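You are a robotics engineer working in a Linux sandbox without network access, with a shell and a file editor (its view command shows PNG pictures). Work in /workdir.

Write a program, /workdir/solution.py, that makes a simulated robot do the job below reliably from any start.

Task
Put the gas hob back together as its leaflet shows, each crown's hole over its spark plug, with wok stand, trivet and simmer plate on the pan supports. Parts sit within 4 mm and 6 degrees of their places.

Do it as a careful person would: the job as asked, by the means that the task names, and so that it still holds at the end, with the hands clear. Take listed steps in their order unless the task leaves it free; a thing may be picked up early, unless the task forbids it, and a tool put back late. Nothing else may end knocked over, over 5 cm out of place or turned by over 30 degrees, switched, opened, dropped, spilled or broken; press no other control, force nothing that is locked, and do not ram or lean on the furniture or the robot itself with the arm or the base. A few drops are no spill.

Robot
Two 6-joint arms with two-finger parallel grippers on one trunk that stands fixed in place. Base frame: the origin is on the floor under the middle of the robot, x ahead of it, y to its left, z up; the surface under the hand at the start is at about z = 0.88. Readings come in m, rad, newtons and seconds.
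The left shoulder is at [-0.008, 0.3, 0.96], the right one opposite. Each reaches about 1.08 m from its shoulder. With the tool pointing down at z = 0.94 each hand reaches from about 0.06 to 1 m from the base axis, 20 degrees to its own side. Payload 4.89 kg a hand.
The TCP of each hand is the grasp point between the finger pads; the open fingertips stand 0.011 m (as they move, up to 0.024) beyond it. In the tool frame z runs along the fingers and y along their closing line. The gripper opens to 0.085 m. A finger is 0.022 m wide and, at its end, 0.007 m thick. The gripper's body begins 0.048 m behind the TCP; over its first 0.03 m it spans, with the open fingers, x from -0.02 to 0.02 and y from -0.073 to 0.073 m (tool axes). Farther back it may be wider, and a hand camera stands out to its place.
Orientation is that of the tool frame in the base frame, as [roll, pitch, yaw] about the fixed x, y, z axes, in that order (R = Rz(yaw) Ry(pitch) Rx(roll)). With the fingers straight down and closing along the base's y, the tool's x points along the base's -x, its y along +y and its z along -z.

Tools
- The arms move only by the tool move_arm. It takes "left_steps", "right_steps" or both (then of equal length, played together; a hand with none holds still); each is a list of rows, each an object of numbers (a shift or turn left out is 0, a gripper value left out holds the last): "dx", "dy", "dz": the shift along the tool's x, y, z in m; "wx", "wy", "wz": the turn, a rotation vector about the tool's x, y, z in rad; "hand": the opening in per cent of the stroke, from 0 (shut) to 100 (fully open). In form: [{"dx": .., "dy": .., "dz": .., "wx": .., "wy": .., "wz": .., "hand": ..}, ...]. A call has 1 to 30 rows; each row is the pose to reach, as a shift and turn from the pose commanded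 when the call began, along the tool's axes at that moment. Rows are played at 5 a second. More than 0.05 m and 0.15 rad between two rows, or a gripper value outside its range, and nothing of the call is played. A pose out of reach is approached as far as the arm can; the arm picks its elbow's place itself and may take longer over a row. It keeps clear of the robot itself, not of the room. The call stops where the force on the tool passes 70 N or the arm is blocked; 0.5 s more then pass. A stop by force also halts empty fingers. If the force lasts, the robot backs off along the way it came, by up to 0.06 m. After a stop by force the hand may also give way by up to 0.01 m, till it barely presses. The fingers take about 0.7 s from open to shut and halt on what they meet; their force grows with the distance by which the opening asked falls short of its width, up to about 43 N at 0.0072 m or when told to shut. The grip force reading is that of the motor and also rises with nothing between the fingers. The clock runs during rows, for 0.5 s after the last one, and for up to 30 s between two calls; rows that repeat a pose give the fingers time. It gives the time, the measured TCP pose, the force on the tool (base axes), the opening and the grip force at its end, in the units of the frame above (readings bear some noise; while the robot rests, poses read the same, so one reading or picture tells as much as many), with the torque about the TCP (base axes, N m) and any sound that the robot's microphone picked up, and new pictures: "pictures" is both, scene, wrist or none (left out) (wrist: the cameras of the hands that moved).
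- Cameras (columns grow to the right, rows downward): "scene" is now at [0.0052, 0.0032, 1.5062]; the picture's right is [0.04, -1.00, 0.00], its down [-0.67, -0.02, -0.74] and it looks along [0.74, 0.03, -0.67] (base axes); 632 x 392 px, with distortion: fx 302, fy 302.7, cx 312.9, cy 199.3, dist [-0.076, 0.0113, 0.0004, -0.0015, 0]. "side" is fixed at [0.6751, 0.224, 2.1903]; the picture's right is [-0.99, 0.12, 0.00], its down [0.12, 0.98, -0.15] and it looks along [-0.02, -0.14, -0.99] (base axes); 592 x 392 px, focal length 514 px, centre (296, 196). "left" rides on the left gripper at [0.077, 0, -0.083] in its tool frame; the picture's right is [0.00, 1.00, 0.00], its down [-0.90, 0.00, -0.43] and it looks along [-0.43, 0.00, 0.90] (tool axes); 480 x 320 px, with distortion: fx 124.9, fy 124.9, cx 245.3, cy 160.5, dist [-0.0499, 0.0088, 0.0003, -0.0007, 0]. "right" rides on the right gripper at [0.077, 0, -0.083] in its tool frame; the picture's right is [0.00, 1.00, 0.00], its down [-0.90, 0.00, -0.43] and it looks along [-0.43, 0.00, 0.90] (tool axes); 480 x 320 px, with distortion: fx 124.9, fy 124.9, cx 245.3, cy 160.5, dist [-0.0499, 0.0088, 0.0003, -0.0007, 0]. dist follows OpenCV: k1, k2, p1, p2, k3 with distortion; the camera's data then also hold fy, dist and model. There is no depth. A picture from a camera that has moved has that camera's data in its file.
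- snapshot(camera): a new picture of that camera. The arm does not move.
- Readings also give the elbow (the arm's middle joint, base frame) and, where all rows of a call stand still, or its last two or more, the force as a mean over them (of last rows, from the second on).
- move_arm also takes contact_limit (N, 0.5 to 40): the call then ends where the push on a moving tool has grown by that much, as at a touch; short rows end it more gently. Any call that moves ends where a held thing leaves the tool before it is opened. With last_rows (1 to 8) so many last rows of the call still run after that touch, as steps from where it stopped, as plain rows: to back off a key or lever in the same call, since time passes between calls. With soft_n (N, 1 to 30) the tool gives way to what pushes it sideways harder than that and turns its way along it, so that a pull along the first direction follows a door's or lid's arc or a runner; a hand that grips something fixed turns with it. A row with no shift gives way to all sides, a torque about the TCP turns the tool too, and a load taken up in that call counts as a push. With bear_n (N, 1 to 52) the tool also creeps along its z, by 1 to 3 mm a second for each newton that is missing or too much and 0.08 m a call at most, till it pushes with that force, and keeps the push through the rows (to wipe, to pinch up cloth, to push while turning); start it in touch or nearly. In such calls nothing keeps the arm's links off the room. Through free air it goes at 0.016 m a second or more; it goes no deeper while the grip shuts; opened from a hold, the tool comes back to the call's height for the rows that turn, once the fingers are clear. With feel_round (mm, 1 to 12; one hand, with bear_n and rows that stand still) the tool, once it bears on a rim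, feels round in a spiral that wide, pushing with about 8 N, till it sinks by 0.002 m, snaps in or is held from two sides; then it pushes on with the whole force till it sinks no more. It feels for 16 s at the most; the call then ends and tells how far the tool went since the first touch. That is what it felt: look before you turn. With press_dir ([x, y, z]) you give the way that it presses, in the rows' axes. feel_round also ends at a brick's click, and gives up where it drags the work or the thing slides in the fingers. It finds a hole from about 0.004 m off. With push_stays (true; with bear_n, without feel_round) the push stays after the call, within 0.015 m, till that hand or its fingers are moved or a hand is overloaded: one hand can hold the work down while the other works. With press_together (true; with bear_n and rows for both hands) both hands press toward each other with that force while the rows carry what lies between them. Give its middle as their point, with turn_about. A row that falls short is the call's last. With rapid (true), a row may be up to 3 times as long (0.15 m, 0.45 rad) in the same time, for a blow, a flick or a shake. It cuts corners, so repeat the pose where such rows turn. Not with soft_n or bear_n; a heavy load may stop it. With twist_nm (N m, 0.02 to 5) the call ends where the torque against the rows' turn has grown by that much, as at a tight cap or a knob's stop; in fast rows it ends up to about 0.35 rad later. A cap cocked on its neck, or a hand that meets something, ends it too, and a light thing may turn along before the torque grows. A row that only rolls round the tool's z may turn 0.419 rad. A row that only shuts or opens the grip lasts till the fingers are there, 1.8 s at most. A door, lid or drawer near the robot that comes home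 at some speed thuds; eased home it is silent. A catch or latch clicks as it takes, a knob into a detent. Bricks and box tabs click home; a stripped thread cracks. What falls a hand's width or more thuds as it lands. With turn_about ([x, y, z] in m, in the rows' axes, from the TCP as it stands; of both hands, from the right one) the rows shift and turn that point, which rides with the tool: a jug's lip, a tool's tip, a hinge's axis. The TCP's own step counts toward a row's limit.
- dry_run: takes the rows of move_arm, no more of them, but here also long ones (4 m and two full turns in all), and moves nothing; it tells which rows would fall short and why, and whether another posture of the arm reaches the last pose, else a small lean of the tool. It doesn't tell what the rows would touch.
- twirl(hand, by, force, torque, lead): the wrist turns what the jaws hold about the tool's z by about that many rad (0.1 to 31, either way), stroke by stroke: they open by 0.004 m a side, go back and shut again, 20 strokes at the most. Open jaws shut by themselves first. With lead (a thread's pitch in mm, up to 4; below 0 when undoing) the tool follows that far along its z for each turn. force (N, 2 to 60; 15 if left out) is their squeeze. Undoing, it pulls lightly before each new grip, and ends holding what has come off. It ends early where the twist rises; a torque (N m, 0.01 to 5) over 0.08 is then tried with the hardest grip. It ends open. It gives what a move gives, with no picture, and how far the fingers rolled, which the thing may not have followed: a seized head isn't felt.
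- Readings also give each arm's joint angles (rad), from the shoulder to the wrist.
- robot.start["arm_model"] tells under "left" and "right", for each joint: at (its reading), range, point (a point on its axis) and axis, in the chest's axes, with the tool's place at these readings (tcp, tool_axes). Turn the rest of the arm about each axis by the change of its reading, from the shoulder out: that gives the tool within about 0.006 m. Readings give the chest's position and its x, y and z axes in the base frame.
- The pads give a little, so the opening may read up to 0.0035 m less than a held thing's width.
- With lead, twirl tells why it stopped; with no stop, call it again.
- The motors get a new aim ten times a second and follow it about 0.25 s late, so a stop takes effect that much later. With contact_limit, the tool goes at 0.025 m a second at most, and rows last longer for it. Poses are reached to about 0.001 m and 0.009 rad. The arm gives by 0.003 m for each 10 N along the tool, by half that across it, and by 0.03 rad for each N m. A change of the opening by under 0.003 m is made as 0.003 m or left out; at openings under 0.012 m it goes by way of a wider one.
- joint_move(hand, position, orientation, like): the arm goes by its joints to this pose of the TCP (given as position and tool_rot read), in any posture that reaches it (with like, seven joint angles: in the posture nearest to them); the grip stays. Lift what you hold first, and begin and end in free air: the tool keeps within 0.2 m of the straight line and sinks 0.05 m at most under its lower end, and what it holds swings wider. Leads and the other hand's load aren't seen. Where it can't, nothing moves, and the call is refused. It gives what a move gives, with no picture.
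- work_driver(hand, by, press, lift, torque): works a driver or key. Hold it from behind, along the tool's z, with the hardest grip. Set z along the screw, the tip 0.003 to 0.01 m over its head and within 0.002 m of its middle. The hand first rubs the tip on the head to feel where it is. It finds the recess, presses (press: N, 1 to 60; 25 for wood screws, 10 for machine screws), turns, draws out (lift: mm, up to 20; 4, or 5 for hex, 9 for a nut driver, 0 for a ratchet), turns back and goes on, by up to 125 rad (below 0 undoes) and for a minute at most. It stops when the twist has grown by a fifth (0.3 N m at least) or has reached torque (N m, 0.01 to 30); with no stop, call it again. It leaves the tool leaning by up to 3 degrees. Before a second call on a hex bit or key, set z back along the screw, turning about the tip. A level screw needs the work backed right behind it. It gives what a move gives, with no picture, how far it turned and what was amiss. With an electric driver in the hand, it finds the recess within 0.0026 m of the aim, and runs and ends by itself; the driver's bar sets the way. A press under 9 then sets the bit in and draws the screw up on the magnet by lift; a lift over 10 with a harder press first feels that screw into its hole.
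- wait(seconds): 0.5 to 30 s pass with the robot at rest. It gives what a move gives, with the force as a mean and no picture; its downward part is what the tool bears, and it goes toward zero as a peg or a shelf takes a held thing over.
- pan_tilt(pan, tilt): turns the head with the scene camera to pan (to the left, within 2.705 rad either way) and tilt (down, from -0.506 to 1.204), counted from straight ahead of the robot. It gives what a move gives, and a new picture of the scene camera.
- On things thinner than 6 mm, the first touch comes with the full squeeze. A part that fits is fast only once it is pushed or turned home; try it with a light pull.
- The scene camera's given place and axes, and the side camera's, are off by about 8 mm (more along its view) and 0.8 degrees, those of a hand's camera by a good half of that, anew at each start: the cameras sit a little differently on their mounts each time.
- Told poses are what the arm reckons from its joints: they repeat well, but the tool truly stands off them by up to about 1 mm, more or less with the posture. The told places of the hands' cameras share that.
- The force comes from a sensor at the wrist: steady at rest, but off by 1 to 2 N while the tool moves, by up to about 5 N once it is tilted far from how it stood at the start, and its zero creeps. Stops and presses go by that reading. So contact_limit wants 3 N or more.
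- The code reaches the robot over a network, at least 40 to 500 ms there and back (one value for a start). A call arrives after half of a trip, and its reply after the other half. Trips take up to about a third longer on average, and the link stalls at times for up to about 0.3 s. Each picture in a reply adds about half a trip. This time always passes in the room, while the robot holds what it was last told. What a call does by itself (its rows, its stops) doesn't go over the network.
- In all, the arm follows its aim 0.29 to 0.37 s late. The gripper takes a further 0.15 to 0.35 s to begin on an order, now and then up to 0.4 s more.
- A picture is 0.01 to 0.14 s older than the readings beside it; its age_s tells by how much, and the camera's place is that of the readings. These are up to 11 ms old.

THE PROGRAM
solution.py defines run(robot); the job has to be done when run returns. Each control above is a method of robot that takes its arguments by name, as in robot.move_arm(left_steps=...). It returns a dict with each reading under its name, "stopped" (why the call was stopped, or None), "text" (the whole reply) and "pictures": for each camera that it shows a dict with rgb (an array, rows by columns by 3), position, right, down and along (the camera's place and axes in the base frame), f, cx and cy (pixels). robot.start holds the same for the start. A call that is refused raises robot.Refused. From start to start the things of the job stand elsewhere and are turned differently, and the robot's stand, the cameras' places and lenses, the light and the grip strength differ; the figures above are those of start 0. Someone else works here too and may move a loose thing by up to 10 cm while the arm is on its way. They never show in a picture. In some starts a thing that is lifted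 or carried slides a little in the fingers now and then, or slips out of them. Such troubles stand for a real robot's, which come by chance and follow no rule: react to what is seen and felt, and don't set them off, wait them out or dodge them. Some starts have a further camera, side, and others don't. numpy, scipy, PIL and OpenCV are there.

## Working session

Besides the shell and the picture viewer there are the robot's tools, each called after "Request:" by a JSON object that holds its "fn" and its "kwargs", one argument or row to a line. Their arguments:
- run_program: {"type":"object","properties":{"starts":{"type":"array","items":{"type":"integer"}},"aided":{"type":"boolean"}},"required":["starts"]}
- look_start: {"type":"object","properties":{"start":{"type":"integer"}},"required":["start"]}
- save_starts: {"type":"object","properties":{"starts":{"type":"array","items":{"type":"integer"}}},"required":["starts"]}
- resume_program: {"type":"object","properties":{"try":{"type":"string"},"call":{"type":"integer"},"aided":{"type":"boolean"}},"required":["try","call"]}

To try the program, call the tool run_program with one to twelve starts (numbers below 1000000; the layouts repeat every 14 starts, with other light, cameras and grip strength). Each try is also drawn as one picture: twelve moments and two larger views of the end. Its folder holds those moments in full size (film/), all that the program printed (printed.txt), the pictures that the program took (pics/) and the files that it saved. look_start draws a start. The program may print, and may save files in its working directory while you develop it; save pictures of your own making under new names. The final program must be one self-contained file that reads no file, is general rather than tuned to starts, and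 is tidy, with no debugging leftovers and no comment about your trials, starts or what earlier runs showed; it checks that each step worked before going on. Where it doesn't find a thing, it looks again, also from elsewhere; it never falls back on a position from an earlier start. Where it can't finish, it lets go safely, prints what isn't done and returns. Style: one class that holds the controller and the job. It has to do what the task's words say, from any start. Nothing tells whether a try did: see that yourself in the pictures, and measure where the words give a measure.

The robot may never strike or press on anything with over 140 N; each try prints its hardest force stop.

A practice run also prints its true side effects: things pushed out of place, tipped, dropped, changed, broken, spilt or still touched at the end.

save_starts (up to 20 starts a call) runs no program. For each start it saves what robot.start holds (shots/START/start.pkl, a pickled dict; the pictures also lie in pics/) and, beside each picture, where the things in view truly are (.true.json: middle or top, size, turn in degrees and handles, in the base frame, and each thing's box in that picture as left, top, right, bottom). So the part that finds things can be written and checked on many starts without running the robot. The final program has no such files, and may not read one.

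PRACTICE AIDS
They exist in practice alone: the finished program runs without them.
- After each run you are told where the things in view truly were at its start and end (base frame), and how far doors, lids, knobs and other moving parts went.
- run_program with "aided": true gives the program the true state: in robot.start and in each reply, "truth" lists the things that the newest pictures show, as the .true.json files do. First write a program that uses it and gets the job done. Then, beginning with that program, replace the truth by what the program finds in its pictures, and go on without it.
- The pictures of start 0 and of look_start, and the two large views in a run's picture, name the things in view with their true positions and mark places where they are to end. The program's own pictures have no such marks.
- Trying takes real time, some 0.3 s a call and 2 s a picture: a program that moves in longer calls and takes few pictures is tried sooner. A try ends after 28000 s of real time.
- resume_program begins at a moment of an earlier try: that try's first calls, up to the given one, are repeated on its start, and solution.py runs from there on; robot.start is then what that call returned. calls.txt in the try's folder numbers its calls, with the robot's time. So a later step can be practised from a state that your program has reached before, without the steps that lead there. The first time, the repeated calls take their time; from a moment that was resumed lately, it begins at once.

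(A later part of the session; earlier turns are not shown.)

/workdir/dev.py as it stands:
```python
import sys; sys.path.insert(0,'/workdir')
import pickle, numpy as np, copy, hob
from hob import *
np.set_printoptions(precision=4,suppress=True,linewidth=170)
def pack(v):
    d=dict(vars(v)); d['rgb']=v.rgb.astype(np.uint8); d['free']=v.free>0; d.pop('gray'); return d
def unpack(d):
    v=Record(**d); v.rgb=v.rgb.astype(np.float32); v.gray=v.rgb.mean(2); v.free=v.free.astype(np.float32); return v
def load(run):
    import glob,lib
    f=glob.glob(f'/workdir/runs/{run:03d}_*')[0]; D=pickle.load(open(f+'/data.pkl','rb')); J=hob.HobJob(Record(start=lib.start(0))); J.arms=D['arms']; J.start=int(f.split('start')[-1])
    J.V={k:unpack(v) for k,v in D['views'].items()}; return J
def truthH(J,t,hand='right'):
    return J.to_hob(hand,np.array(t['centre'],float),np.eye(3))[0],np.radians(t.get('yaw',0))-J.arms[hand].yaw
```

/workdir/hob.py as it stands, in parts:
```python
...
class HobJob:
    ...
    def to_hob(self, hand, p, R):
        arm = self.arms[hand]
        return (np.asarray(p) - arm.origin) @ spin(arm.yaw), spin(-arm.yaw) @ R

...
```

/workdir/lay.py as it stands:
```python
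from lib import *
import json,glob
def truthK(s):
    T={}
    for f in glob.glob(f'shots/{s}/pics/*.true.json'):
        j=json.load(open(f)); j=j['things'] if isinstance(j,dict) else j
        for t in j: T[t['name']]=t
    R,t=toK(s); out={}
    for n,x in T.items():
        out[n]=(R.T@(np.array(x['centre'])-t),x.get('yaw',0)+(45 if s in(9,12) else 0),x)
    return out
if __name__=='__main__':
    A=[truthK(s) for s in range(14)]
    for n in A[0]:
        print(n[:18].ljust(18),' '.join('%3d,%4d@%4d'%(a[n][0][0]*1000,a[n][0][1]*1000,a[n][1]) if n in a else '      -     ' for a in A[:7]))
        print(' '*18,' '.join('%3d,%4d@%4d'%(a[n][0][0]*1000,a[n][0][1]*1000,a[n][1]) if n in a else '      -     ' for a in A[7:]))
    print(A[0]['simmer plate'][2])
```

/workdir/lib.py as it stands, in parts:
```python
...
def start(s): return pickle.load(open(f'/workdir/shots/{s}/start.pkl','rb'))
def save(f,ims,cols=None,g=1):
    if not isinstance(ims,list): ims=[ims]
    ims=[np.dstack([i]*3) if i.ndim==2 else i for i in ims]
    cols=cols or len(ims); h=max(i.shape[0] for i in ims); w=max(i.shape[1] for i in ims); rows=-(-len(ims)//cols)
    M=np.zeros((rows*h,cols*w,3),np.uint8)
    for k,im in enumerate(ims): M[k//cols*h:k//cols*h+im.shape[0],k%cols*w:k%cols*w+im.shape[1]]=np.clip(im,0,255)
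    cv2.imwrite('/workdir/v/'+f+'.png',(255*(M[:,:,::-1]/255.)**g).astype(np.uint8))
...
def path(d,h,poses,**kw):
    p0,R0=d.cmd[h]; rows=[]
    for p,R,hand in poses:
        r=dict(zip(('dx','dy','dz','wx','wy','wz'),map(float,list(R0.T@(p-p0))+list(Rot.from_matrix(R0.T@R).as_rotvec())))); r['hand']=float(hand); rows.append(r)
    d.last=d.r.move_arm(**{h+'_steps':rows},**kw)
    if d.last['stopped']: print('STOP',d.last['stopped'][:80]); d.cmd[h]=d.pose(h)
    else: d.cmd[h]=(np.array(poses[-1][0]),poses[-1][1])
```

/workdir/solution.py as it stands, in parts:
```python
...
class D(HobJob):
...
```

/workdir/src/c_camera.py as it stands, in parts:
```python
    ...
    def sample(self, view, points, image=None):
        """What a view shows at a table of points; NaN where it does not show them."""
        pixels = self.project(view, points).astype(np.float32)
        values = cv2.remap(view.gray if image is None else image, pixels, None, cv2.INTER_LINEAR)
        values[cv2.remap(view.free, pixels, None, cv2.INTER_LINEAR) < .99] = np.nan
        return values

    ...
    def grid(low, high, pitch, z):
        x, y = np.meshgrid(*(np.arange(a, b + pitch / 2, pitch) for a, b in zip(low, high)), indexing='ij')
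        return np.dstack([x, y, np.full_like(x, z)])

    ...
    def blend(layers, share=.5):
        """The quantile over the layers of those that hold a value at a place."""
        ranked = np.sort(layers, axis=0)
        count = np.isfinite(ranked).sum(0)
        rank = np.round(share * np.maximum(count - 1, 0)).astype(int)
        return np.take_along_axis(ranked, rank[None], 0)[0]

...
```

View /workdir/start0/pics/000_scene.png

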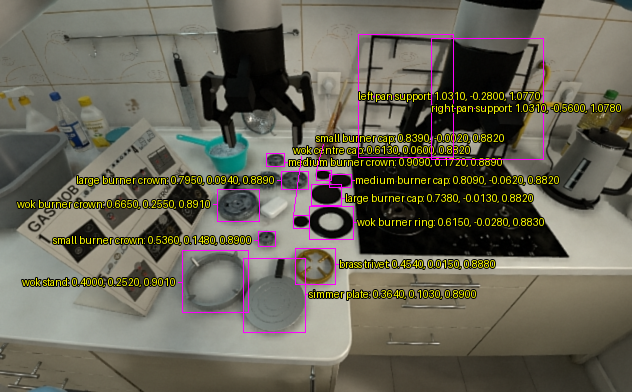

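View /workdir/start0/pics/000_side.png

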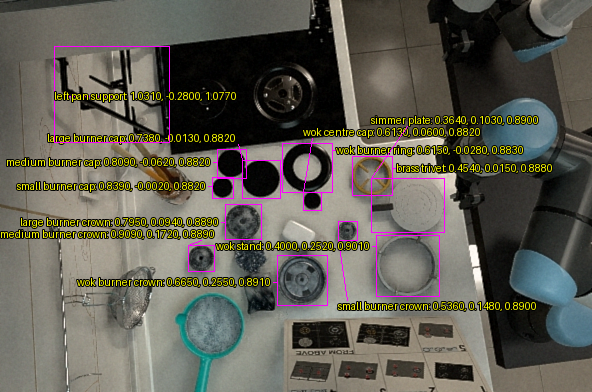

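```bash
cd /workdir && python lay.py | cut -c1-150; sed -n 80,140p lib.py
```

```text
medium burner crow 909, 172@  86 914, 128@ 154 910, 188@-175 918, 100@ -25 887, 114@ 175 918, 110@  97 918, 136@-117
                   910, 129@   3 921, 173@ 114 921,  98@  92 918,  95@  89 911, 101@ -14 933, 119@ -68 914, 143@  96
medium burner cap  809, -62@ -90 809, -62@ -90 827, -51@ -94 809, -62@ -90 809, -62@ -90 809, -62@ -90 809, -62@ -90
                   809, -62@ -90 809, -62@ -90 809, -61@ -90 809, -62@ -90 809, -62@ -90 809, -61@ -90 809, -62@ -90
wok burner crown   665, 255@ -98 673, 247@ -90 650, 293@ -89 577, 279@ -72 673, 246@ -90 651, 258@ -82 673, 246@ -90
                   656, 270@ -95 672, 247@ -90 668, 282@ -91 673, 246@ -90 664, 264@ -92 673, 247@ -90 602, 282@ -92
wok centre cap     613,  60@ -90 518, 222@  19 540, 270@   8 574,  65@ -90 557, 208@ 149 613,  60@ -90 613,  60@ -90
                   607,  61@ -92 541, 272@ -73 554, 276@  70 529, 283@  31 541, 210@ -41 537, 264@ 190 608,  52@ -90
wok burner ring    615, -28@ -90 589,  -2@  83 615, -27@ -90 577, -23@ -90 605, -18@ -93 615, -27@ -90 615, -28@ -90
                   606, -27@ -92 608, -20@ -92 615, -27@ -90 609, -14@ -93 587, -19@-100 615, -27@ -90 611, -35@ -90
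large burner crown 795,  94@-153 795,  92@-153 795,  93@-153 795,  93@-153 795,  93@-153 795,  93@-153 795,  93@-153
                   795,  93@-153 808,  95@-162 799,  95@ 203 795,  93@-153 795,  93@-153 795,  93@ 207 795,  93@-153
large burner cap   738, -13@ -90 738, -13@ -90 738, -12@ -90 722, -33@ -90 738, -13@ -90 738, -12@ -90 738, -13@ -90
                   738, -12@ -90 738, -13@ -90 738, -13@ -90 738, -13@ -90 738, -12@ -90 738, -13@ -90 738, -13@ -90
small burner crown 536, 148@ -10 559, 121@ -27 546, 172@ -12 552, 137@   2 544, 123@   8 545, 142@  -4 544, 107@   4
                   552, 133@ -15 531, 151@   0 570, 110@   2 555, 136@  25 531, 134@  -3 549, 150@  15 564, 161@  37
small burner cap   839,  -2@ -90 839,  -2@ -90 938,  94@-148 839,  -2@ -90 839,  -2@ -90 839,  -2@ -90 839,  -2@ -90
                   839,  -2@ -90 839,  -2@ -90 839,   0@ -90 839,  -2@ -90 839,  -2@ -90 839,   0@ -90 839,  -2@ -90
left pan support   1031,-280@ -89 1031,-280@ -89 1031,-280@ -89 1031,-280@ -89 1031,-280@ -89 1031,-280@ -89 1031,-280@ -89
                   1031,-280@ -89 1031,-280@ -89 1032,-278@ -89 1031,-280@ -89 1031,-280@ -89 1032,-278@ -89 1031,-280@ -89
right pan support  1031,-560@ -90 1031,-561@ -90 1031,-561@ -90 1031,-561@ -90 1031,-561@ -90 1031,-561@ -90 1031,-561@ -90
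                   1031,-561@ -90 1031,-560@ -90 1031,-559@ -90 1031,-561@ -90 1031,-561@ -90 1031,-559@ -90 1031,-561@ -90
wok stand          400, 252@ -77 352, 258@ -84 346, 256@ -80 361, 253@ -81 407, 241@ -84 477, 265@ -88 377, 252@ -83
                   424, 246@ -91 406, 244@ -92 368, 262@ -91 380, 253@ -78 410, 270@ -90 396, 256@ -87 384, 247@-101
brass trivet       454,  15@ -93 440,  -2@ -90 470,  21@-106 436,  -4@ -91 453,  17@ -77 460,  25@ -78 451,  17@ -91
                   438,  -3@ -95 440,   2@ -91 465,  18@ -94 468,   1@ -99 422,  40@ -55 470,  26@ -84 472,  33@ -92
simmer plate       364, 103@ 133 359,  79@ 142 347,  83@ 135 351,  71@ 131 359,  92@ 132 367, 131@ 146 376, 109@ 150
                   393, 109@ 160 369,  91@ 134 383, 101@ 153 392, 100@ 117 358, 142@ 142 378,  94@ 132 367,  97@ 135
{'name': 'simmer plate', 'centre': [0.364, 0.103, 0.89], 'size': [0.158, 0.158, 0.02], 'yaw': 133.0, 'tilt': 0, 'foot_top_z': [0.88, 0.899], 'box': [2
    def hit(s,uv,z):
        d=s.ray(uv); return s.p+d*((z-s.p[2])/d[...,2:])
    def ortho(s,c,half,res,ex=(0,-1,0),ey=(-1,0,0)):
        hx,hy=(half,half) if np.isscalar(half) else half
        a=np.arange(-hx,hx+res/2,res); b=np.arange(-hy,hy+res/2,res)
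        P=np.array(c)+a[None,:,None]*np.array(ex,float)+b[:,None,None]*np.array(ey,float)
        uv=s.proj(P).astype(np.float32)
        return cv2.remap(s.rgb,uv[...,0],uv[...,1],cv2.INTER_CUBIC)
def tri(pics,uvs):
    A=np.zeros((3,3));b=np.zeros(3)
    for p,u in zip(pics,uvs):
        d=p.ray(u); M=np.eye(3)-np.outer(d,d); A+=M; b+=M@p.p
    return np.linalg.solve(A,b)
def start(s): return pickle.load(open(f'/workdir/shots/{s}/start.pkl','rb'))
def save(f,ims,cols=None,g=1):
    if not isinstance(ims,list): ims=[ims]
    ims=[np.dstack([i]*3) if i.ndim==2 else i for i in ims]
    cols=cols or len(ims); h=max(i.shape[0] for i in ims); w=max(i.shape[1] for i in ims); rows=-(-len(ims)//cols)
    M=np.zeros((rows*h,cols*w,3),np.uint8)
    for k,im in enumerate(ims): M[k//cols*h:k//cols*h+im.shape[0],k%cols*w:k%cols*w+im.shape[1]]=np.clip(im,0,255)
    cv2.imwrite('/workdir/v/'+f+'.png',(255*(M[:,:,::-1]/255.)**g).astype(np.uint8))
class Arm:
    def __init__(s,start,h):
        m=start['arm_model'][h]; k=[0,1,3,4,5,6]; c=np.array(start['chest position'])
        s.q0=np.array(m['at'])[k]; s.lim=np.array(m['range'])[k]; s.pt=np.array(m['point'])[k]+c; s.ax=np.array(m['axis'])[k]
        s.ax/=np.linalg.norm(s.ax,axis=1)[:,None]; s.tcp=np.array(m['tcp'])+c; s.R=np.array(m['tool_axes']).T
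    def fk(s,q):
        R=np.eye(3); t=np.zeros(3); P=[];A=[]
        for i in range(6):
            P.append(R@s.pt[i]+t); A.append(R@s.ax[i]); Q=cv2.Rodrigues(s.ax[i]*(q[i]-s.q0[i]))[0]
            t=t+R@(s.pt[i]-Q@s.pt[i]); R=R@Q
        return R@s.tcp+t,R@s.R,np.array(P),np.array(A)
    def ik(s,p,R,q=None):
        q=np.array(s.q0 if q is None else q)
        for it in range(60):
            t,Q,P,A=s.fk(q); e=np.r_[p-t,.3*cv2.Rodrigues(R@Q.T)[0].ravel()]
            if np.linalg.norm(e)<2e-4: return q
            J=np.vstack([np.cross(A,t-P).T,.3*A.T]); dq=J.T@np.linalg.solve(J@J.T+1e-4*np.eye(6),e)
            q=np.clip(q+dq*min(1,.4/np.abs(dq).max()),s.lim[:,0],s.lim[:,1])
        return None
def toK(s):
    s%=14
    if s in(9,12): return rz(-np.pi/4),np.array([.1763,.1061,0])
    return np.eye(3),np.array([0,{0:0,8:0,1:.05,2:.15,5:.15,7:.15,11:.15}.get(s,.1),0])

def ext(w): return .0105+np.sqrt(.0571**2-(w/2-.005)**2)-.043
def tr(d,h,name,tag):
    t=[x for x in d.snap(h,tag)['truth'] if x['name']==name]
    L=d.last; print(tag,'tcp',L[h+'_position'],'w',L[h+'_grip_width'],L[h+'_finger_force'],'F',L[h+'_ft_force'],[(x['centre'],x['yaw'],x['tilt']) for x in t[:1]])
    return t[0] if t else None

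B0=np.array([-.0007,.0013,0])
BURN={'wok':(.6545,-.2262,113),'medium':(.8554,-.239,-28),'large':(.8532,-.5515,-21),'small':(.6526,-.552,-15.6)}
def burner(n): return np.array([BURN[n][0]+.0008,BURN[n][1]+.0006,0])
def U(a): return np.array([np.cos(a),np.sin(a),0])
def at(p,z): return np.array([p[0],p[1],z])
def pct(w): return float(np.clip(w/.00085,0,100))
def show(d,h,tag=''):
    L=d.last; print(tag,'tcp',L[h+'_position'],'w',L[h+'_grip_width'],L[h+'_finger_force'],'F',L[h+'_ft_force'],'T',L[h+'_ft_torque'])
rad=np.radians
def T1(d,name,h='right'):
```

```bash
cd /workdir && cat runs/029_start0/solution.py; echo ------; cat runs/031_start0/solution.py
```

```text
import sys,os; sys.path.insert(0,'/workdir')
from lib import *
def run(robot):
    d=Dev(robot); h='right'; T=d.truth()
    def st(tag,name=None,h='right'):
        name=name or cur; L=d.last; t=d.truth().get(name) or T1(d,name,h) or {}; print(tag,L[h+'_position'],L[h+'_grip_width'],L[h+'_ft_force'],t.get('centre'),t.get('yaw'),t.get('tilt')); return t
    d.go('left',[.3,.35,1.3],down(0))
    cur=name='large burner crown'; c=np.array(T[name]['centre'])+B0; y0=rad(T[name]['yaw']); yaw=rad(45); beta=rad(10); back=.013
    R=down(yaw-np.pi,-beta); k=R@[-.011,0,.0108]; p=c-back*U(yaw); z0=.8974-back*np.tan(beta)
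    d.go(h,[.65,-.05,1.05],down(-1.2)); d.go(h,[.72,.05,1.0],R,hand=100); d.go(h,at(p,.91)-k,R); d.go(h,at(p,.90)-k,R); d.go(h,at(p,z0-.020)-k,R,step=.004,hold=1); st('wedge')
    off=at(c,.88)-d.pose(h)[0]
    d.go(h,at(p,.945)-k,R,step=.01)
    b=burner('large'); turn=rad(BURN['large'][2])-y0; R2=rz(turn)@R; off=rz(turn)@off
    d.go(h,[.75,-.15,.96],rz(turn/2)@R); d.go(h,at(b,.93)-off,R2)
    d.go(h,at(b,.905)-off,R2); d.go(h,at(b,.88)-off,R2,step=.002,contact_limit=4); st('touch')
    d.last=robot.move_arm(right_steps=[dict(dx=0)]*3,bear_n=8,feel_round=4,press_dir=list(R2.T@[0,0,-1.])); d.cmd[h]=d.pose(h); st('felt')
    p=d.pose(h)[0]; d.go(h,p-U(yaw+turn)*.025,R2,step=.003); d.go(h,at(p-U(yaw+turn)*.025,.97),R2); st('l_end')
    cur=name='large burner cap'
    c=np.array(T[name]['centre'])+B0; R=down(rad(-90)); w=.05; edge=-.1015+.0006; back=np.sqrt(.0497**2-(w/2)**2)+.011; z=.881+ext(w)
    d.go(h,[c[0],c[1]+back+.003,1.0],R,hand=pct(w)); d.snap(h,'a'); c=np.array(st('pre')['centre'])+B0
    d.go(h,[c[0],c[1]+back+.003,z+.01],R); d.go(h,[c[0],c[1]+back+.003,z],R,step=.004); d.go(h,[c[0]-.005,edge+.0497+back-.006,z],R,step=.004,contact_limit=5); t=st('pushed')
    d.go(h,d.pose(h)[0]+[0,.004,.05],R)
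    c=np.array(t['centre'])+B0; e=np.array([0,-1.,0]); Z=np.array([0,0,1.]); D=.099
    def tool(r):
        y=e*np.cos(r)+Z*np.sin(r); z=e*np.sin(r)-Z*np.cos(r); y=-y; return np.column_stack([np.cross(y,z),y,z])
    w=.028; H=pct(w); r0=rad(12.5); pr=.0028; kt=np.array([0,w/2,ext(w)]); R=tool(r0); k=R@kt
    P=at(c-e*(D/2+.003),.8815)
    d.go(h,P-k+[0,0,.04],R,hand=H); d.go(h,P-k+[0,0,.008],R); d.go(h,P-k-[0,0,.004],R,step=.002,contact_limit=3); st('floor')
    P=d.pose(h)[0]+k; d.go(h,P-k+e*.008,R,step=.002,contact_limit=4); st('side'); P=d.pose(h)[0]+k; C=P+e*D; d.snap(h,'side')
    d.go(h,P-k+e*pr,R,step=.002,hold=1); st('press')
    def pose(th):
        t=rad(th); R=tool(r0+(rad(-40)-r0)*np.clip((th-15)/80,0,1)); return C+(D-pr-.001*np.sin(t))*(-e*np.cos(t)+Z*np.sin(t))-R@kt,R,H
    t0=0
    for th in (6,15,30,45,60,75,85,92,100):
        path(d,h,[pose(t0+(th-t0)*j/5) for j in range(1,6)]); x=st(f'th{th}'); t0=th
        if th in(60,100): d.snap(h,f'th{th}')
        if th>5 and x['tilt']<1: return
    p,R=d.cmd[h]; path(d,h,[(p+Z*.002*j,R,H) for j in (1,2,3,3,3)]); st('free'); d.snap(h,'free')
    t=rad(103); R=tool(rad(-13)); u=-e*np.cos(t)+Z*np.sin(t); p=C-e*.0025+u*(D-.022+ext(.005)-.003)
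    d.go(h,p,R,step=.005,turn=.08); st('astride'); d.snap(h,'astride'); d.grip(h,0); st('pinch')
    d.go(h,p+Z*.05,R,step=.01); st('up'); d.snap(h,'up')
    U0=U(rad(-55)); pit=rad(25); f=U0*np.cos(pit)-Z*np.sin(pit); y=-(Z*np.cos(pit)+U0*np.sin(pit)); R=np.column_stack([np.cross(y,f),y,f]); kF=R@[0,.0025,.1017]; top=.9085
    F=at(b+U0*.0495,top); d.go(h,[.75,-.3,1.06],R,step=.03,turn=.1); d.go(h,F-kF+Z*.03,R,step=.03); st('over'); d.snap(h,'over'); print(d.last['right_joint angles'])
    d.go(h,F-kF+Z*.006,R,step=.01); d.go(h,F-kF-Z*.008,R,step=.002,contact_limit=3); st('touch'); d.snap(h,'touch')
    w=.02; d.grip(h,pct(w)); st('open'); k=R@[0,w/2,ext(w)]
    for r,z in ((.036,.012),(.043,.007),(.047,0),(.056,-.002),(.07,0)):
        d.go(h,at(b-U0*r,top+z)-k,R,step=.003); st(f'r{r}')
    d.go(h,d.pose(h)[0]+Z*.05,R); d.go(h,at(b,1.0)-[.03,0,0],down(0),hand=100); d.snap(h,'end'); st('end'); st('crown','large burner crown')
------
import sys,os; sys.path.insert(0,'/workdir')
from lib import *
def pit(th,s=1):
    return down(0,np.pi/2-th)@rz(s*np.pi/2)
def run(robot):
    d=Dev(robot); T=d.truth(); h='right'; Z=np.array([0,0,1.])
    def st(tag,name=None,h='right'):
        name=name or cur; L=d.last; t=d.truth().get(name) or T1(d,name,h) or {}; print(tag,L[h+'_position'],L[h+'_grip_width'],L[h+'_ft_force'],t.get('centre'),t.get('yaw'),t.get('tilt')); return t
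    d.go('left',[.3,.35,1.3],down(0)); d.last=robot.pan_tilt(pan=-.4,tilt=.65)
    S={'left':((.7547,-.2695),-1,((.03,.033),0,.919),((.016,.005),-90,.889)),'right':((.7535,-.5523),0,((.016,.022),-90,.889),((-.008,0),0,.917))}
    def fine(side,t,extra):
        tg,ty,A,B=S[side]; tg=np.array([*tg,0])+B0+extra; Q=rz(rad(ty))
        for loc,yaw,z in (A,B):
            c=np.array(t['centre'])+B0; Qc=rz(rad(t['yaw']+90)); R=down(rad(yaw+ty)); p=c+Qc@[*loc,0]+[.003,.003,0]; z+=ext(.01)
            d.go(h,at(p,.98),R,hand=pct(.036)); d.go(h,at(p,z+.02),R); d.go(h,at(p,z),R,step=.004,contact_limit=5); d.grip(h,0); st('pinch')
            if loc==B[0]:
                d.go(h,at(p,z+.011),R,step=.003); st('lift'); p=tg+Q@[*loc,0]; d.go(h,at(p,z+.011),R,step=.003,hold=1); st('shift')
                d.go(h,at(p,z-.005),R,step=.003); st('set')
            d.grip(h,pct(.03)); d.go(h,at(p,.98),R); t=st('free')
        return t
    for side,y,s in (('left',-.285,-1),('right',-.537,-1)):
        cur=name=side+' pan support'; c=np.array(T[name]['centre']); a=rad(14); n=np.array([np.cos(a),0,-np.sin(a)]); u=np.array([np.sin(a),0,np.cos(a)])
        bar=c+.1975*u-.012*n; bar[1]=y; L0=.390; hinge=bar-L0*u; R=pit(a,s); dep=.008
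        d.go(h,[.7,y,1.25],pit(rad(60),s),hand=pct(.04)); d.go(h,bar-.1*n,R); d.snap(h,name[0]+'_pre')
        d.go(h,bar-dep*n,R,step=.01,contact_limit=4); d.grip(h,0); st('shut')
        def pose(ph,th):
            R=pit(rad(th),s); k=np.cos(rad(min(ph,90))); return hinge+(L0+.012*k)*np.array([-np.cos(rad(ph)),0,np.sin(rad(ph))])+[0,0,.008*k]-dep*R[:,2],R,0
        ph0,th0=104,14
        for ph,th in ((90,14),(75,14),(60,14),(45,14),(30,14),(14,14),(10,35),(7,55),(5,75),(3,90)):
            path(d,h,[pose(ph0+(ph-ph0)*k/5,th0+(th-th0)*k/5) for k in range(1,6)]); ph0,th0=ph,th
            if ph in(90,45,14,3): st(f'ph{ph}')
            if d.last['stopped']: break
        p=d.pose(h)[0]; R=d.cmd[h][1]; d.go(h,at(p,.89),R,step=.002,contact_limit=18); st('down'); d.grip(h,pct(.022)); d.go(h,at(p,.98),R); t=st('landed')
        t=fine(side,t,[0,.006,0] if side=='left' else [0,0,0])
    cur='left pan support'; fine('left',st('left'),[0,0,0])
    def place(name,grip,yaw,ztip,w,op,tgt,turn):
        nonlocal cur; cur=name
        R=down(yaw); z=ztip+ext(w); c=np.array(T[name]['centre'])+B0
        d.go(h,at(grip,1.03),R,hand=pct(op)); d.go(h,at(grip,z+.025),R); d.go(h,at(grip,z),R,step=.004,contact_limit=4); d.grip(h,0); st('shut')
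        d.go(h,at(grip,z+.02),R,step=.006); st('up'); d.go(h,at(grip,z+.09),R,step=.02); d.snap(h,name[0]+'_held')
        R=down(yaw+turn); q=tgt+rz(turn)@(grip-cen); d.go(h,at(q,z+.09),R,step=.03,turn=.1); st('over')
        for off in ((0,0),(.002,0),(.004,0),(0,.003),(0,0)):
            p=q+[*off,0]; d.go(h,at(p,z+.057),R,step=.02); d.go(h,at(p,z+.03),R,step=.002,contact_limit=4); st(f'off{off}'); 
            if off!=(0,0) or p is q: pass
        d.go(h,d.pose(h)[0]-Z*.002,R); d.grip(h,pct(op)); d.go(h,at(q,1.05),R); st('end')
    n='simmer plate'; a=rad(T[n]['yaw']-134); sz=T[n]
    import json; print(sz)
    c=np.array(T[n]['centre'])+B0; cen=c-.0093*np.sqrt(2)*U(a)
    place(n,cen+U(a)*.068,a,.888,.017,.035,at(burner('large'),cen[2]),rad(136)-a)
    n='brass trivet'; cen=np.array(T[n]['centre'])+B0; a=rad(T[n]['yaw']+90)
    place(n,cen+U(a-np.pi/2)*.046,a,.886,.009,.024,at(burner('small'),cen[2]),-a)
    n='wok stand'; cen=np.array(T[n]['centre'])+B0; a=rad(T[n]['yaw']+90)
    place(n,cen+U(a)*.068,a-np.pi/2,.888,.0096,.026,at(burner('wok')+[.0017,.0058,0],cen[2]),rad(-1)-a)
    for j,(x,y) in enumerate([(.62,-.23),(.82,-.55),(.62,-.55)]):
        d.go(h,[x,y,1.03],down(0,.2),hand=100); d.snap(h,f'top{j}')
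```

```bash
cd /workdir && cat > dev.py <<'E'
import sys; sys.path.insert(0,'/workdir')
import pickle, numpy as np, copy, hob, glob, cv2
from hob import *
from lib import save
np.set_printoptions(precision=4,suppress=True,linewidth=170)
def pack(v):
    d=dict(vars(v)); d['rgb']=v.rgb.astype(np.uint8); d['free']=v.free>0; d.pop('gray'); return d
def unpack(d):
    v=Record(**d); v.rgb=v.rgb.astype(np.float32); v.gray=v.rgb.mean(2); v.free=v.free.astype(np.float32); return v
def load(run,start='*',cls=None):
    import lib
    f=glob.glob(f'/workdir/runs/{run:03d}_start{start}')[0]; D=pickle.load(open(f+'/data.pkl','rb')); J=(cls or hob.HobJob)(Record(start=lib.start(0))); J.arms=D['arms']; J.start=int(f.split('start')[-1])
    J.V={k:unpack(v) for k,v in D['views'].items()}; J.D=D; return J
def truthH(J,t,hand='right'):
    return J.to_hob(hand,np.array(t['centre'],float),np.eye(3))[0],np.radians(t.get('yaw',0))-J.arms[hand].yaw
E
python - <<'E'
from dev import *
J=load(32,2)
print([(k,v.hand) for k,v in J.V.items()])
T={}
for k,v in J.V.items(): T.update(v.truth)
for n,t in T.items(): print(n,truthH(J,t)[0],t['size'],t['yaw'])
ks=[k for k in J.V if k.startswith('sur')]
save('a',[J.V[k].rgb for k in ks],3,.8)
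E
ls -la --time-style=full-iso runs/032_start*/data.pkl runs/032_start*/printed.txt
```

```text
[('start000', None), ('start001', 'right'), ('start002', 'left'), ('calr003', 'right'), ('calr004', 'right'), ('calr005', 'right'), ('calr006', 'right'), ('calr007', 'right'), ('calr008', 'right'), ('calr009', 'right'), ('sur010', 'right'), ('sur011', 'right'), ('sur012', 'right'), ('wok burner ring_013', 'right'), ('wok burner ring_014', 'right'), ('brass trivet_015', 'right'), ('brass trivet_016', 'right'), ('simmer plate_017', 'right'), ('simmer plate_018', 'right'), ('bwok019', 'right'), ('bmedium020', 'right'), ('blarge021', 'right'), ('bsmall022', 'right'), ('sup023', 'right'), ('sup024', 'right'), ('sup025', 'right'), ('sup026', 'right'), ('calL027', 'left'), ('calL028', 'left'), ('calL029', 'left'), ('calL030', 'left'), ('calL031', 'left'), ('calL032', 'left'), ('calL033', 'left'), ('sur034', 'left'), ('sur035', 'left'), ('sur036', 'left'), ('medium burner crown_037', 'left'), ('medium burner crown_038', 'left'), ('medium burner cap_039', 'left'), ('medium burner cap_040', 'left'), ('wok burner crown_041', 'left'), ('wok burner crown_042', 'left'), ('wok centre cap_043', 'left'), ('wok centre cap_044', 'left'), ('large burner crown_045', 'left'), ('large burner crown_046', 'left'), ('large burner cap_047', 'left'), ('large burner cap_048', 'left'), ('small burner crown_049', 'left'), ('small burner crown_050', 'left'), ('wok stand_051', 'left'), ('wok stand_052', 'left'), ('scene053', None)]
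medium burner crown [0.1798 0.5782 0.0088] [0.065, 0.065, 0.018] -175.0
medium burner cap [0.0965 0.3383 0.0018] [0.074, 0.074, 0.005] -94.0
wok burner crown [-0.0801  0.6835  0.0108] [0.124, 0.124, 0.022] -89.0
wok centre cap [-0.1902  0.6606  0.0018] [0.046, 0.046, 0.005] 8.0
wok burner ring [-0.1424  0.3786  0.0028] [0.13, 0.13, 0.006] -79.0
large burner crown [0.0647 0.4834 0.0088] [0.089, 0.089, 0.018] -153.0
large burner cap [0.0076 0.3774 0.0018] [0.099, 0.099, 0.005] -90.0
small burner crown [-0.1842  0.5626  0.0098] [0.047, 0.047, 0.02] -12.0
small burner cap [0.2077 0.4842 0.0018] [0.054, 0.054, 0.005] -148.0
left pan support [0.3003 0.1101 0.1968] [0.277, 0.402, 0.046] -89.0
right pan support [ 0.3001 -0.1709  0.1978] [0.277, 0.402, 0.046] -90.0
wok stand [-0.3842  0.6468  0.0208] [0.153, 0.153, 0.042] -80.0
brass trivet [-0.2604  0.4127  0.0078] [0.101, 0.101, 0.016] -106.0
simmer plate [-0.3833  0.4738  0.0098] [0.158, 0.158, 0.02] 135.0
soap bar [-0.0703  0.5335  0.0128] [0.079, 0.05, 0.026] -36.0
-rw-r--r-- 1 agent agent 34089869 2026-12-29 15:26:22.720953600 +0000 runs/032_start2/data.pkl
-rw-r--r-- 1 agent agent      267 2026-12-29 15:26:22.700953599 +0000 runs/032_start2/printed.txt
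-rw-r--r-- 1 agent agent 30625403 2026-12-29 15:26:02.084952729 +0000 runs/032_start9/data.pkl
-rw-r--r-- 1 agent agent      721 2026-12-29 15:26:02.088952730 +0000 runs/032_start9/printed.txtTraceback (most recent call last):
  File "<stdin>", line 6, in <module>
KeyError: 'size'
```

View /workdir/v/a.png

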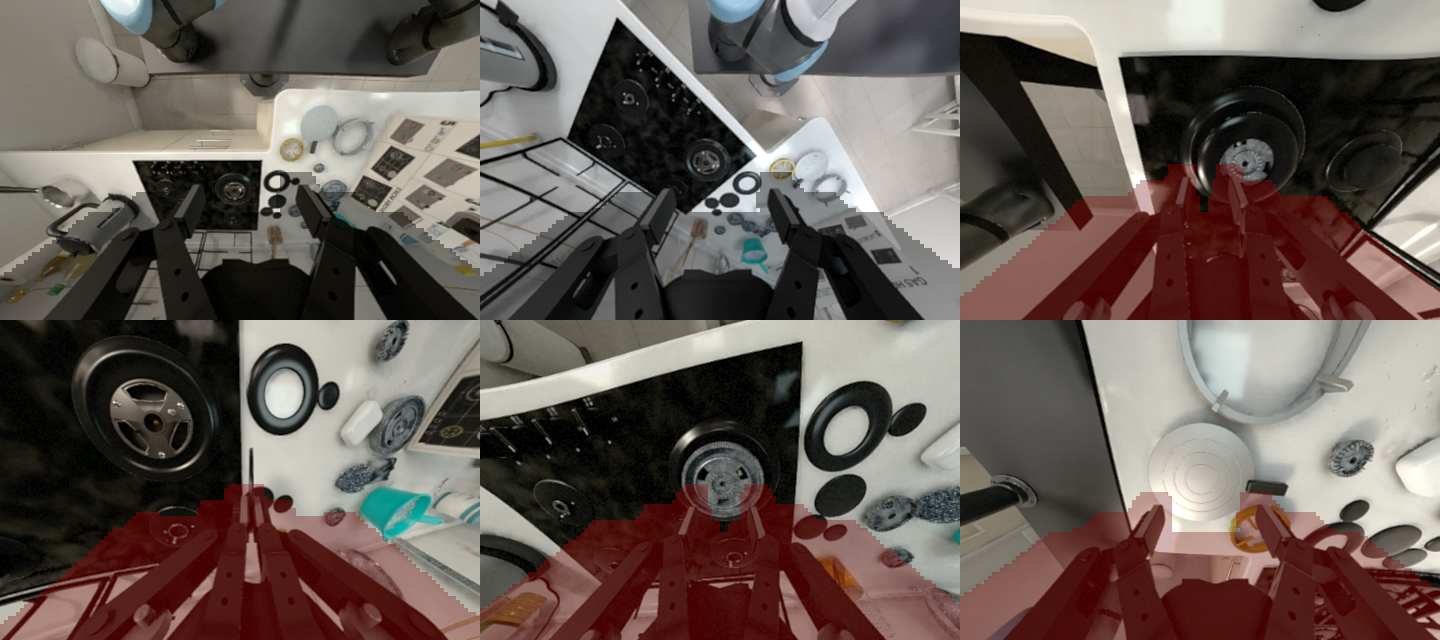

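```bash
cd /workdir && python - <<'E'
from dev import *
J=load(32,2)
T={}
for k,v in J.V.items(): T.update(v.truth)
for n,t in T.items():
    if 'size' not in t or not any(k in n for k in('crown','cap','ring','support','stand','trivet','simmer')): print(n,{k:v for k,v in t.items() if k not in('name','box')})
ks=[k for k in J.V if k.startswith('sur')]
save('a',[J.V[k].rgb for k in ks],3,.8)
ks=[k for k in J.V if '_' in k and int(k[-3:])>=37]
save('b',[J.V[k].rgb for k in ks],4,.8)
E
```

```text
soap bar {'centre': [0.66, 0.293, 0.893], 'size': [0.079, 0.05, 0.026], 'yaw': -36.0, 'tilt': 0, 'foot_top_z': [0.88, 0.905]}
medium burner knob {'centre': [0.533, -0.24, 0.896], 'handles': [[0.533, -0.24, 0.905]], 'moves': 'turns', 'axis': [0.0, 0.0, 1.0], 'pivot': [0.533, -0.24, 0.886], 'now': 0.0, 'shut_open': [0.0, 270.0]}
wok burner knob {'centre': [0.533, -0.3, 0.896], 'handles': [[0.533, -0.3, 0.905]], 'moves': 'turns', 'axis': [0.0, 0.0, 1.0], 'pivot': [0.533, -0.3, 0.886], 'now': 0.0, 'shut_open': [0.0, 270.0]}
steel wool scourer {'centre': [0.786, 0.332, 0.896], 'corners': [[0.82, 0.34, 0.899], [0.776, 0.371, 0.898], [0.75, 0.339, 0.898], [0.803, 0.293, 0.892]], 'top_z': 0.912}
hob leaflet {'centre': [0.498, 0.667, 1.014], 'size': [0.42, 0.193, 0.265], 'yaw': -14.0, 'tilt': 1, 'foot_top_z': [0.88, 1.148]}
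top pan unit pan drawer {'centre': [0.725, -0.206, 0.756], 'handles': [[0.48, -0.206, 0.773]], 'moves': 'slides', 'axis': [-1.0, 0.0, 0.0], 'now': 0.0, 'shut_open': [0.0, 0.475]}
kettle base {'centre': [0.781, -0.696, 0.891], 'size': [0.179, 0.179, 0.023], 'yaw': -130.0, 'tilt': 0, 'foot_top_z': [0.88, 0.903]}
kettle switch {'centre': [0.672, -0.677, 0.918], 'handles': [[0.667, -0.676, 0.922]], 'moves': 'turns', 'axis': [-0.18, -0.98, 0.0], 'pivot': [0.71, -0.684, 0.918], 'now': 0.0, 'shut_open': [0.0, 14.0]}
large burner knob {'centre': [0.533, -0.42, 0.896], 'handles': [[0.533, -0.42, 0.905]], 'moves': 'turns', 'axis': [0.0, 0.0, 1.0], 'pivot': [0.533, -0.42, 0.886], 'now': 0.0, 'shut_open': [0.0, 270.0]}
small burner knob {'centre': [0.533, -0.36, 0.896], 'handles': [[0.533, -0.36, 0.905]], 'moves': 'turns', 'axis': [0.0, 0.0, 1.0], 'pivot': [0.533, -0.36, 0.886], 'now': 0.0, 'shut_open': [0.0, 270.0]}
grease filter {'centre': [0.78, -0.387, 1.547], 'size': [0.273, 0.386, 0.011], 'yaw': -90.0, 'tilt': 0, 'foot_top_z': [1.542, 1.552], 'handles': [[0.593, -0.387, 1.547]]}
hob plug {'centre': [1.087, 0.135, 1.089], 'size': [0.036, 0.069, 0.042], 'yaw': -90.0, 'tilt': 90, 'foot_top_z': [1.054, 1.123]}
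gas cock {'centre': [1.011, -0.653, 1.09], 'handles': [[1.011, -0.675, 1.09]], 'moves': 'turns', 'axis': [1.0, 0.0, 0.0], 'pivot': [1.038, -0.615, 1.09], 'now': 90.0, 'shut_open': [90.0, 0.0]}
beech spoon {'centre': [0.979, 0.121, 1.015], 'size': [0.042, 0.009, 0.29], 'yaw': -148.0, 'tilt': 26, 'foot_top_z': [0.88, 1.149]}
old wooden spoon {'centre': [0.967, 0.112, 1.007], 'size': [0.046, 0.009, 0.27], 'yaw': -155.0, 'tilt': 25, 'foot_top_z': [0.881, 1.133]}
wire sieve {'centre': [1.077, 0.385, 1.073], 'size': [0.15, 0.059, 0.313], 'yaw': -109.0, 'tilt': 7, 'foot_top_z': [0.913, 1.233], 'handles': [[1.061, 0.388, 1.154]]}
scouring sponge {'centre': [0.774, 0.426, 0.89], 'corners': [[0.802, 0.386, 0.886], [0.805, 0.472, 0.888], [0.738, 0.456, 0.89], [0.748, 0.384, 0.885]], 'top_z': 0.9}
dark wooden spoon {'centre': [0.952, 0.113, 0.99], 'size': [0.046, 0.009, 0.215], 'yaw': -163.0, 'tilt': 10, 'foot_top_z': [0.883, 1.097]}
glass jar {'centre': [0.954, 0.139, 0.944], 'size': [0.083, 0.083, 0.128], 'yaw': -90.0, 'tilt': 0, 'foot_top_z': [0.88, 1.008]}
```

View /workdir/v/a.png

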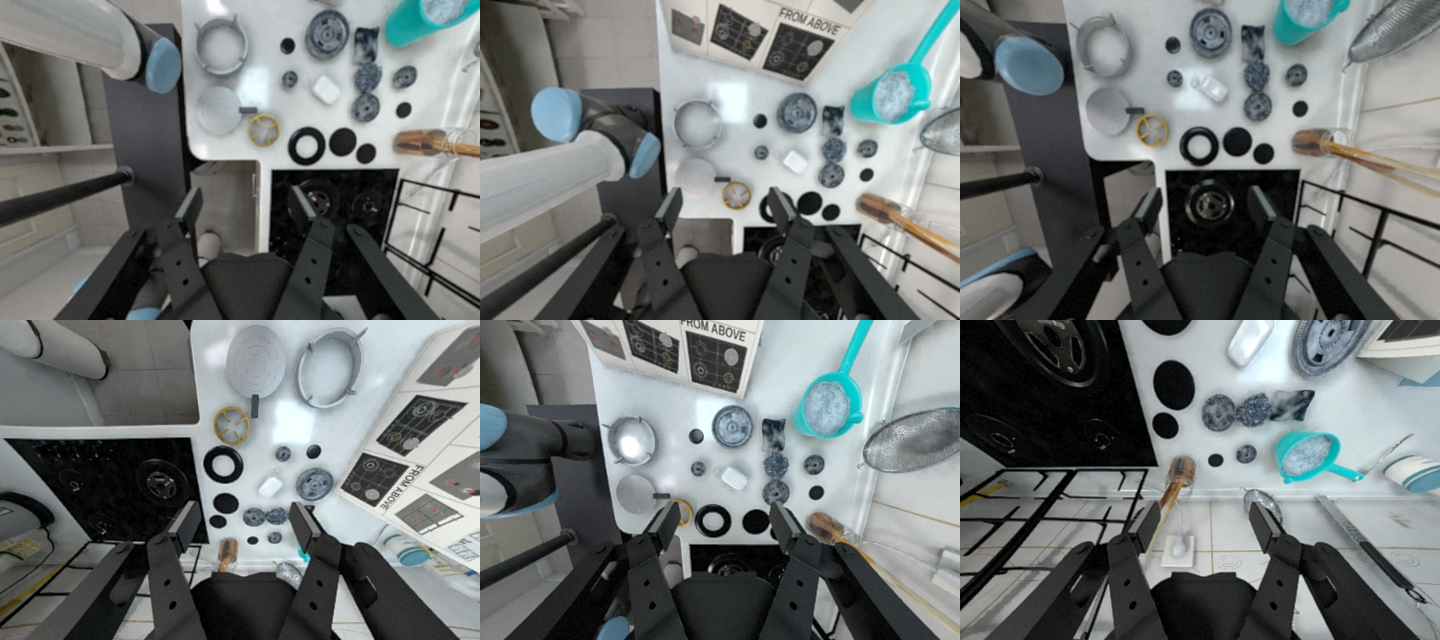

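View /workdir/v/b.png

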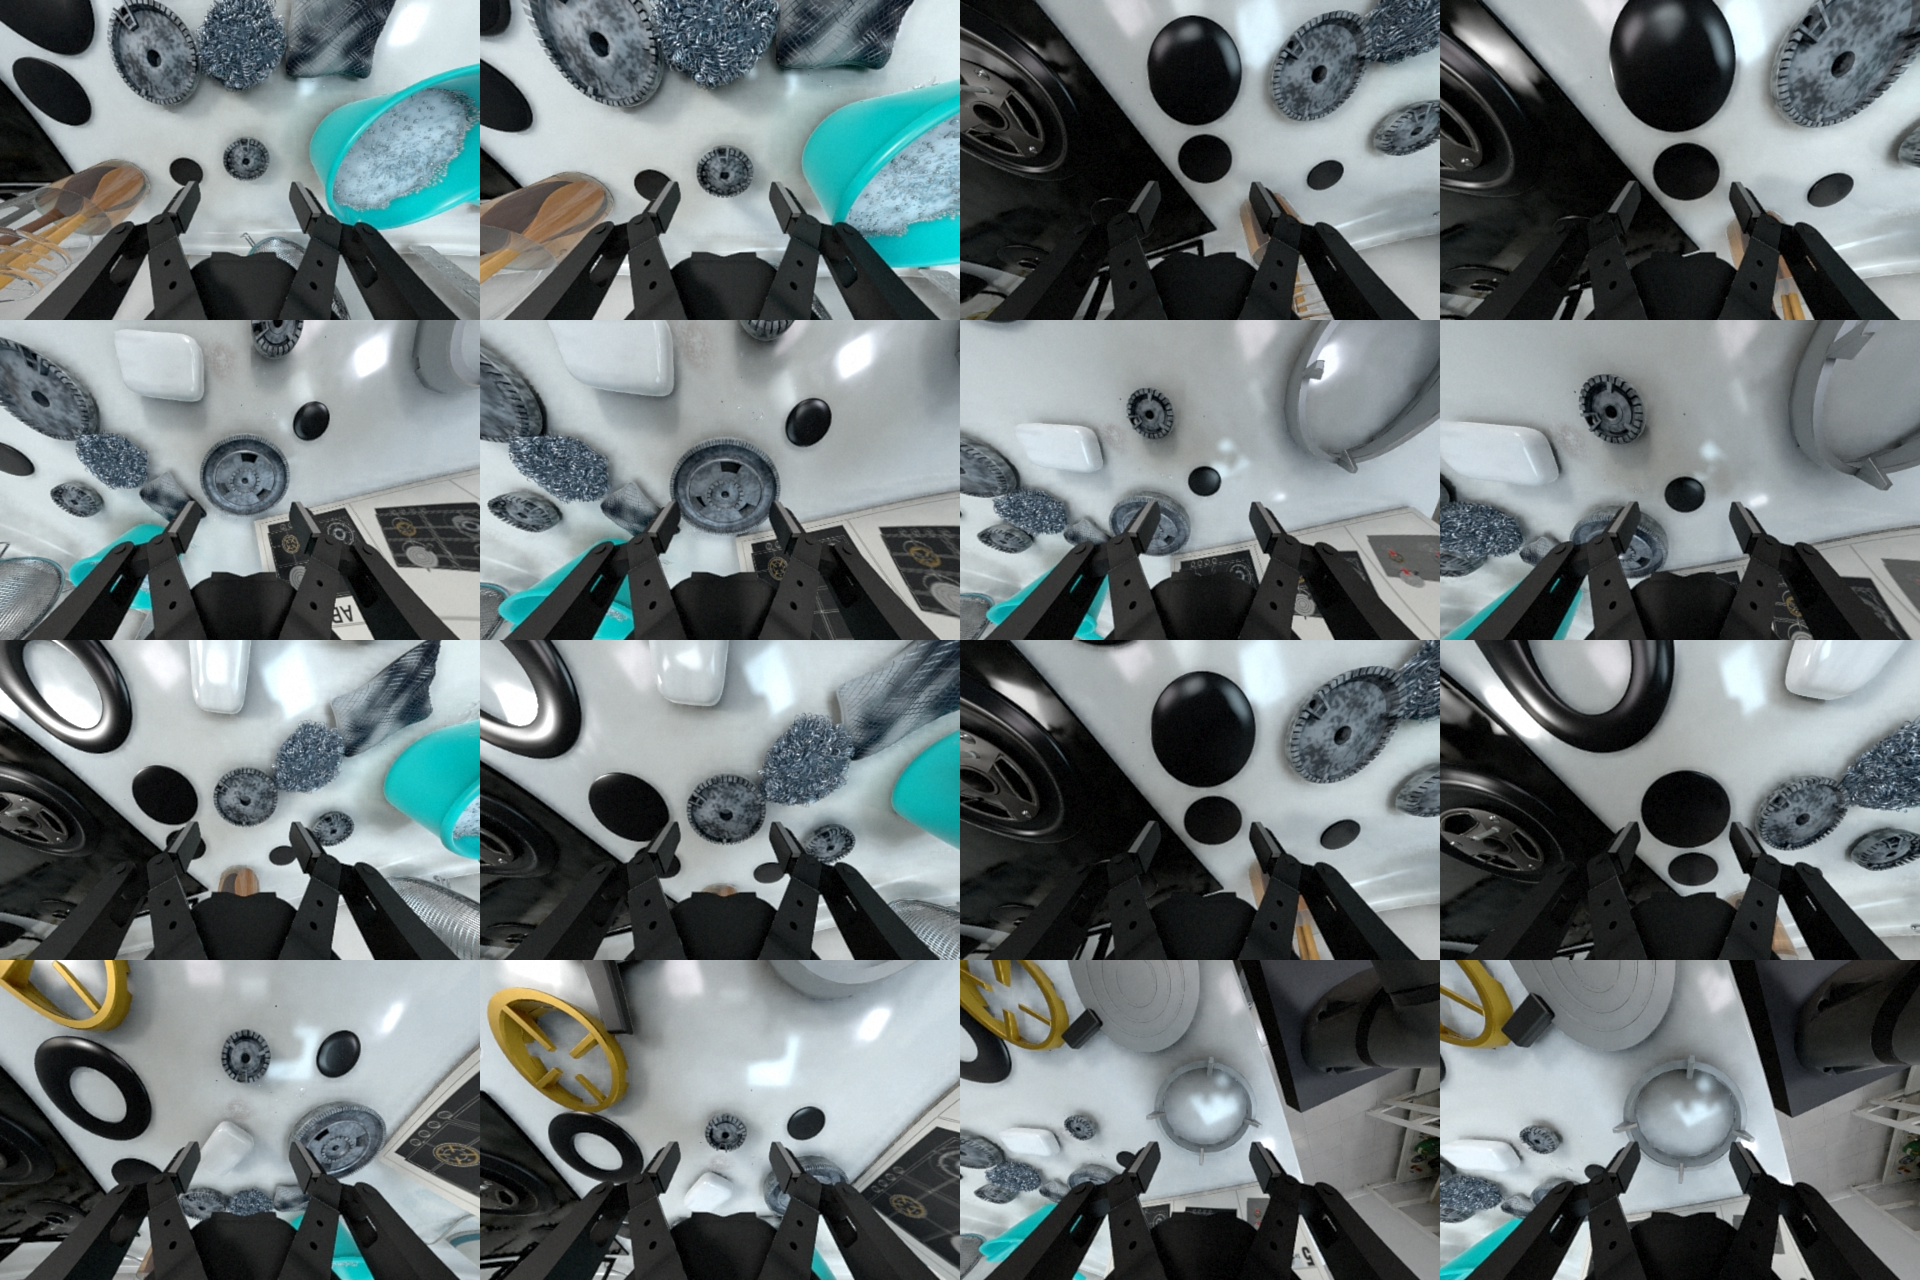

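```bash
cd /workdir && python - <<'E'
from dev import *
ims=[]
for s in (2,9):
    J=load(32,s); V=[v for k,v in J.V.items() if k.startswith('sur')]
    print([k for k in J.V])
    for z in (.003,.017):
        g=J.grid((-.5,.2),(.36,.85),.0015,z)
        L=np.array([J.sample(v,g,v.rgb) for v in V]); L=L/np.nanmedian(L,axis=(1,2),keepdims=True)
        ims.append(np.nan_to_num(J.blend(L))[::-1,::-1]*170)
save('a',ims,4)
E
```

```text
['start000', 'start001', 'start002', 'calr003', 'calr004', 'calr005', 'calr006', 'calr007', 'calr008', 'calr009', 'sur010', 'sur011', 'sur012', 'wok burner ring_013', 'wok burner ring_014', 'brass trivet_015', 'brass trivet_016', 'simmer plate_017', 'simmer plate_018', 'bwok019', 'bmedium020', 'blarge021', 'bsmall022', 'sup023', 'sup024', 'sup025', 'sup026', 'calL027', 'calL028', 'calL029', 'calL030', 'calL031', 'calL032', 'calL033', 'sur034', 'sur035', 'sur036', 'medium burner crown_037', 'medium burner crown_038', 'medium burner cap_039', 'medium burner cap_040', 'wok burner crown_041', 'wok burner crown_042', 'wok centre cap_043', 'wok centre cap_044', 'large burner crown_045', 'large burner crown_046', 'large burner cap_047', 'large burner cap_048', 'small burner crown_049', 'small burner crown_050', 'wok stand_051', 'wok stand_052', 'scene053']
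['start000', 'start001', 'start002', 'calr003', 'calr004', 'calr005', 'calr006', 'calr007', 'calr008', 'calr009', 'sur010', 'sur011', 'sur012', 'sur013', 'sur014', 'sur015', 'sur016', 'medium burner crown_017', 'medium burner crown_018', 'medium burner cap_019', 'medium burner cap_020', 'wok burner crown_021', 'wok burner crown_022', 'wok centre cap_023', 'wok centre cap_024', 'wok burner ring_025', 'wok burner ring_026', 'large burner crown_027', 'large burner crown_028', 'large burner cap_029', 'large burner cap_030', 'small burner crown_031', 'small burner crown_032', 'small burner cap_033', 'small burner cap_034', 'wok stand_035', 'wok stand_036', 'brass trivet_037', 'brass trivet_038', 'simmer plate_039', 'simmer plate_040', 'bwok041', 'bmedium042', 'blarge043', 'bsmall044', 'sup045', 'sup046', 'sup047', 'sup048']
```

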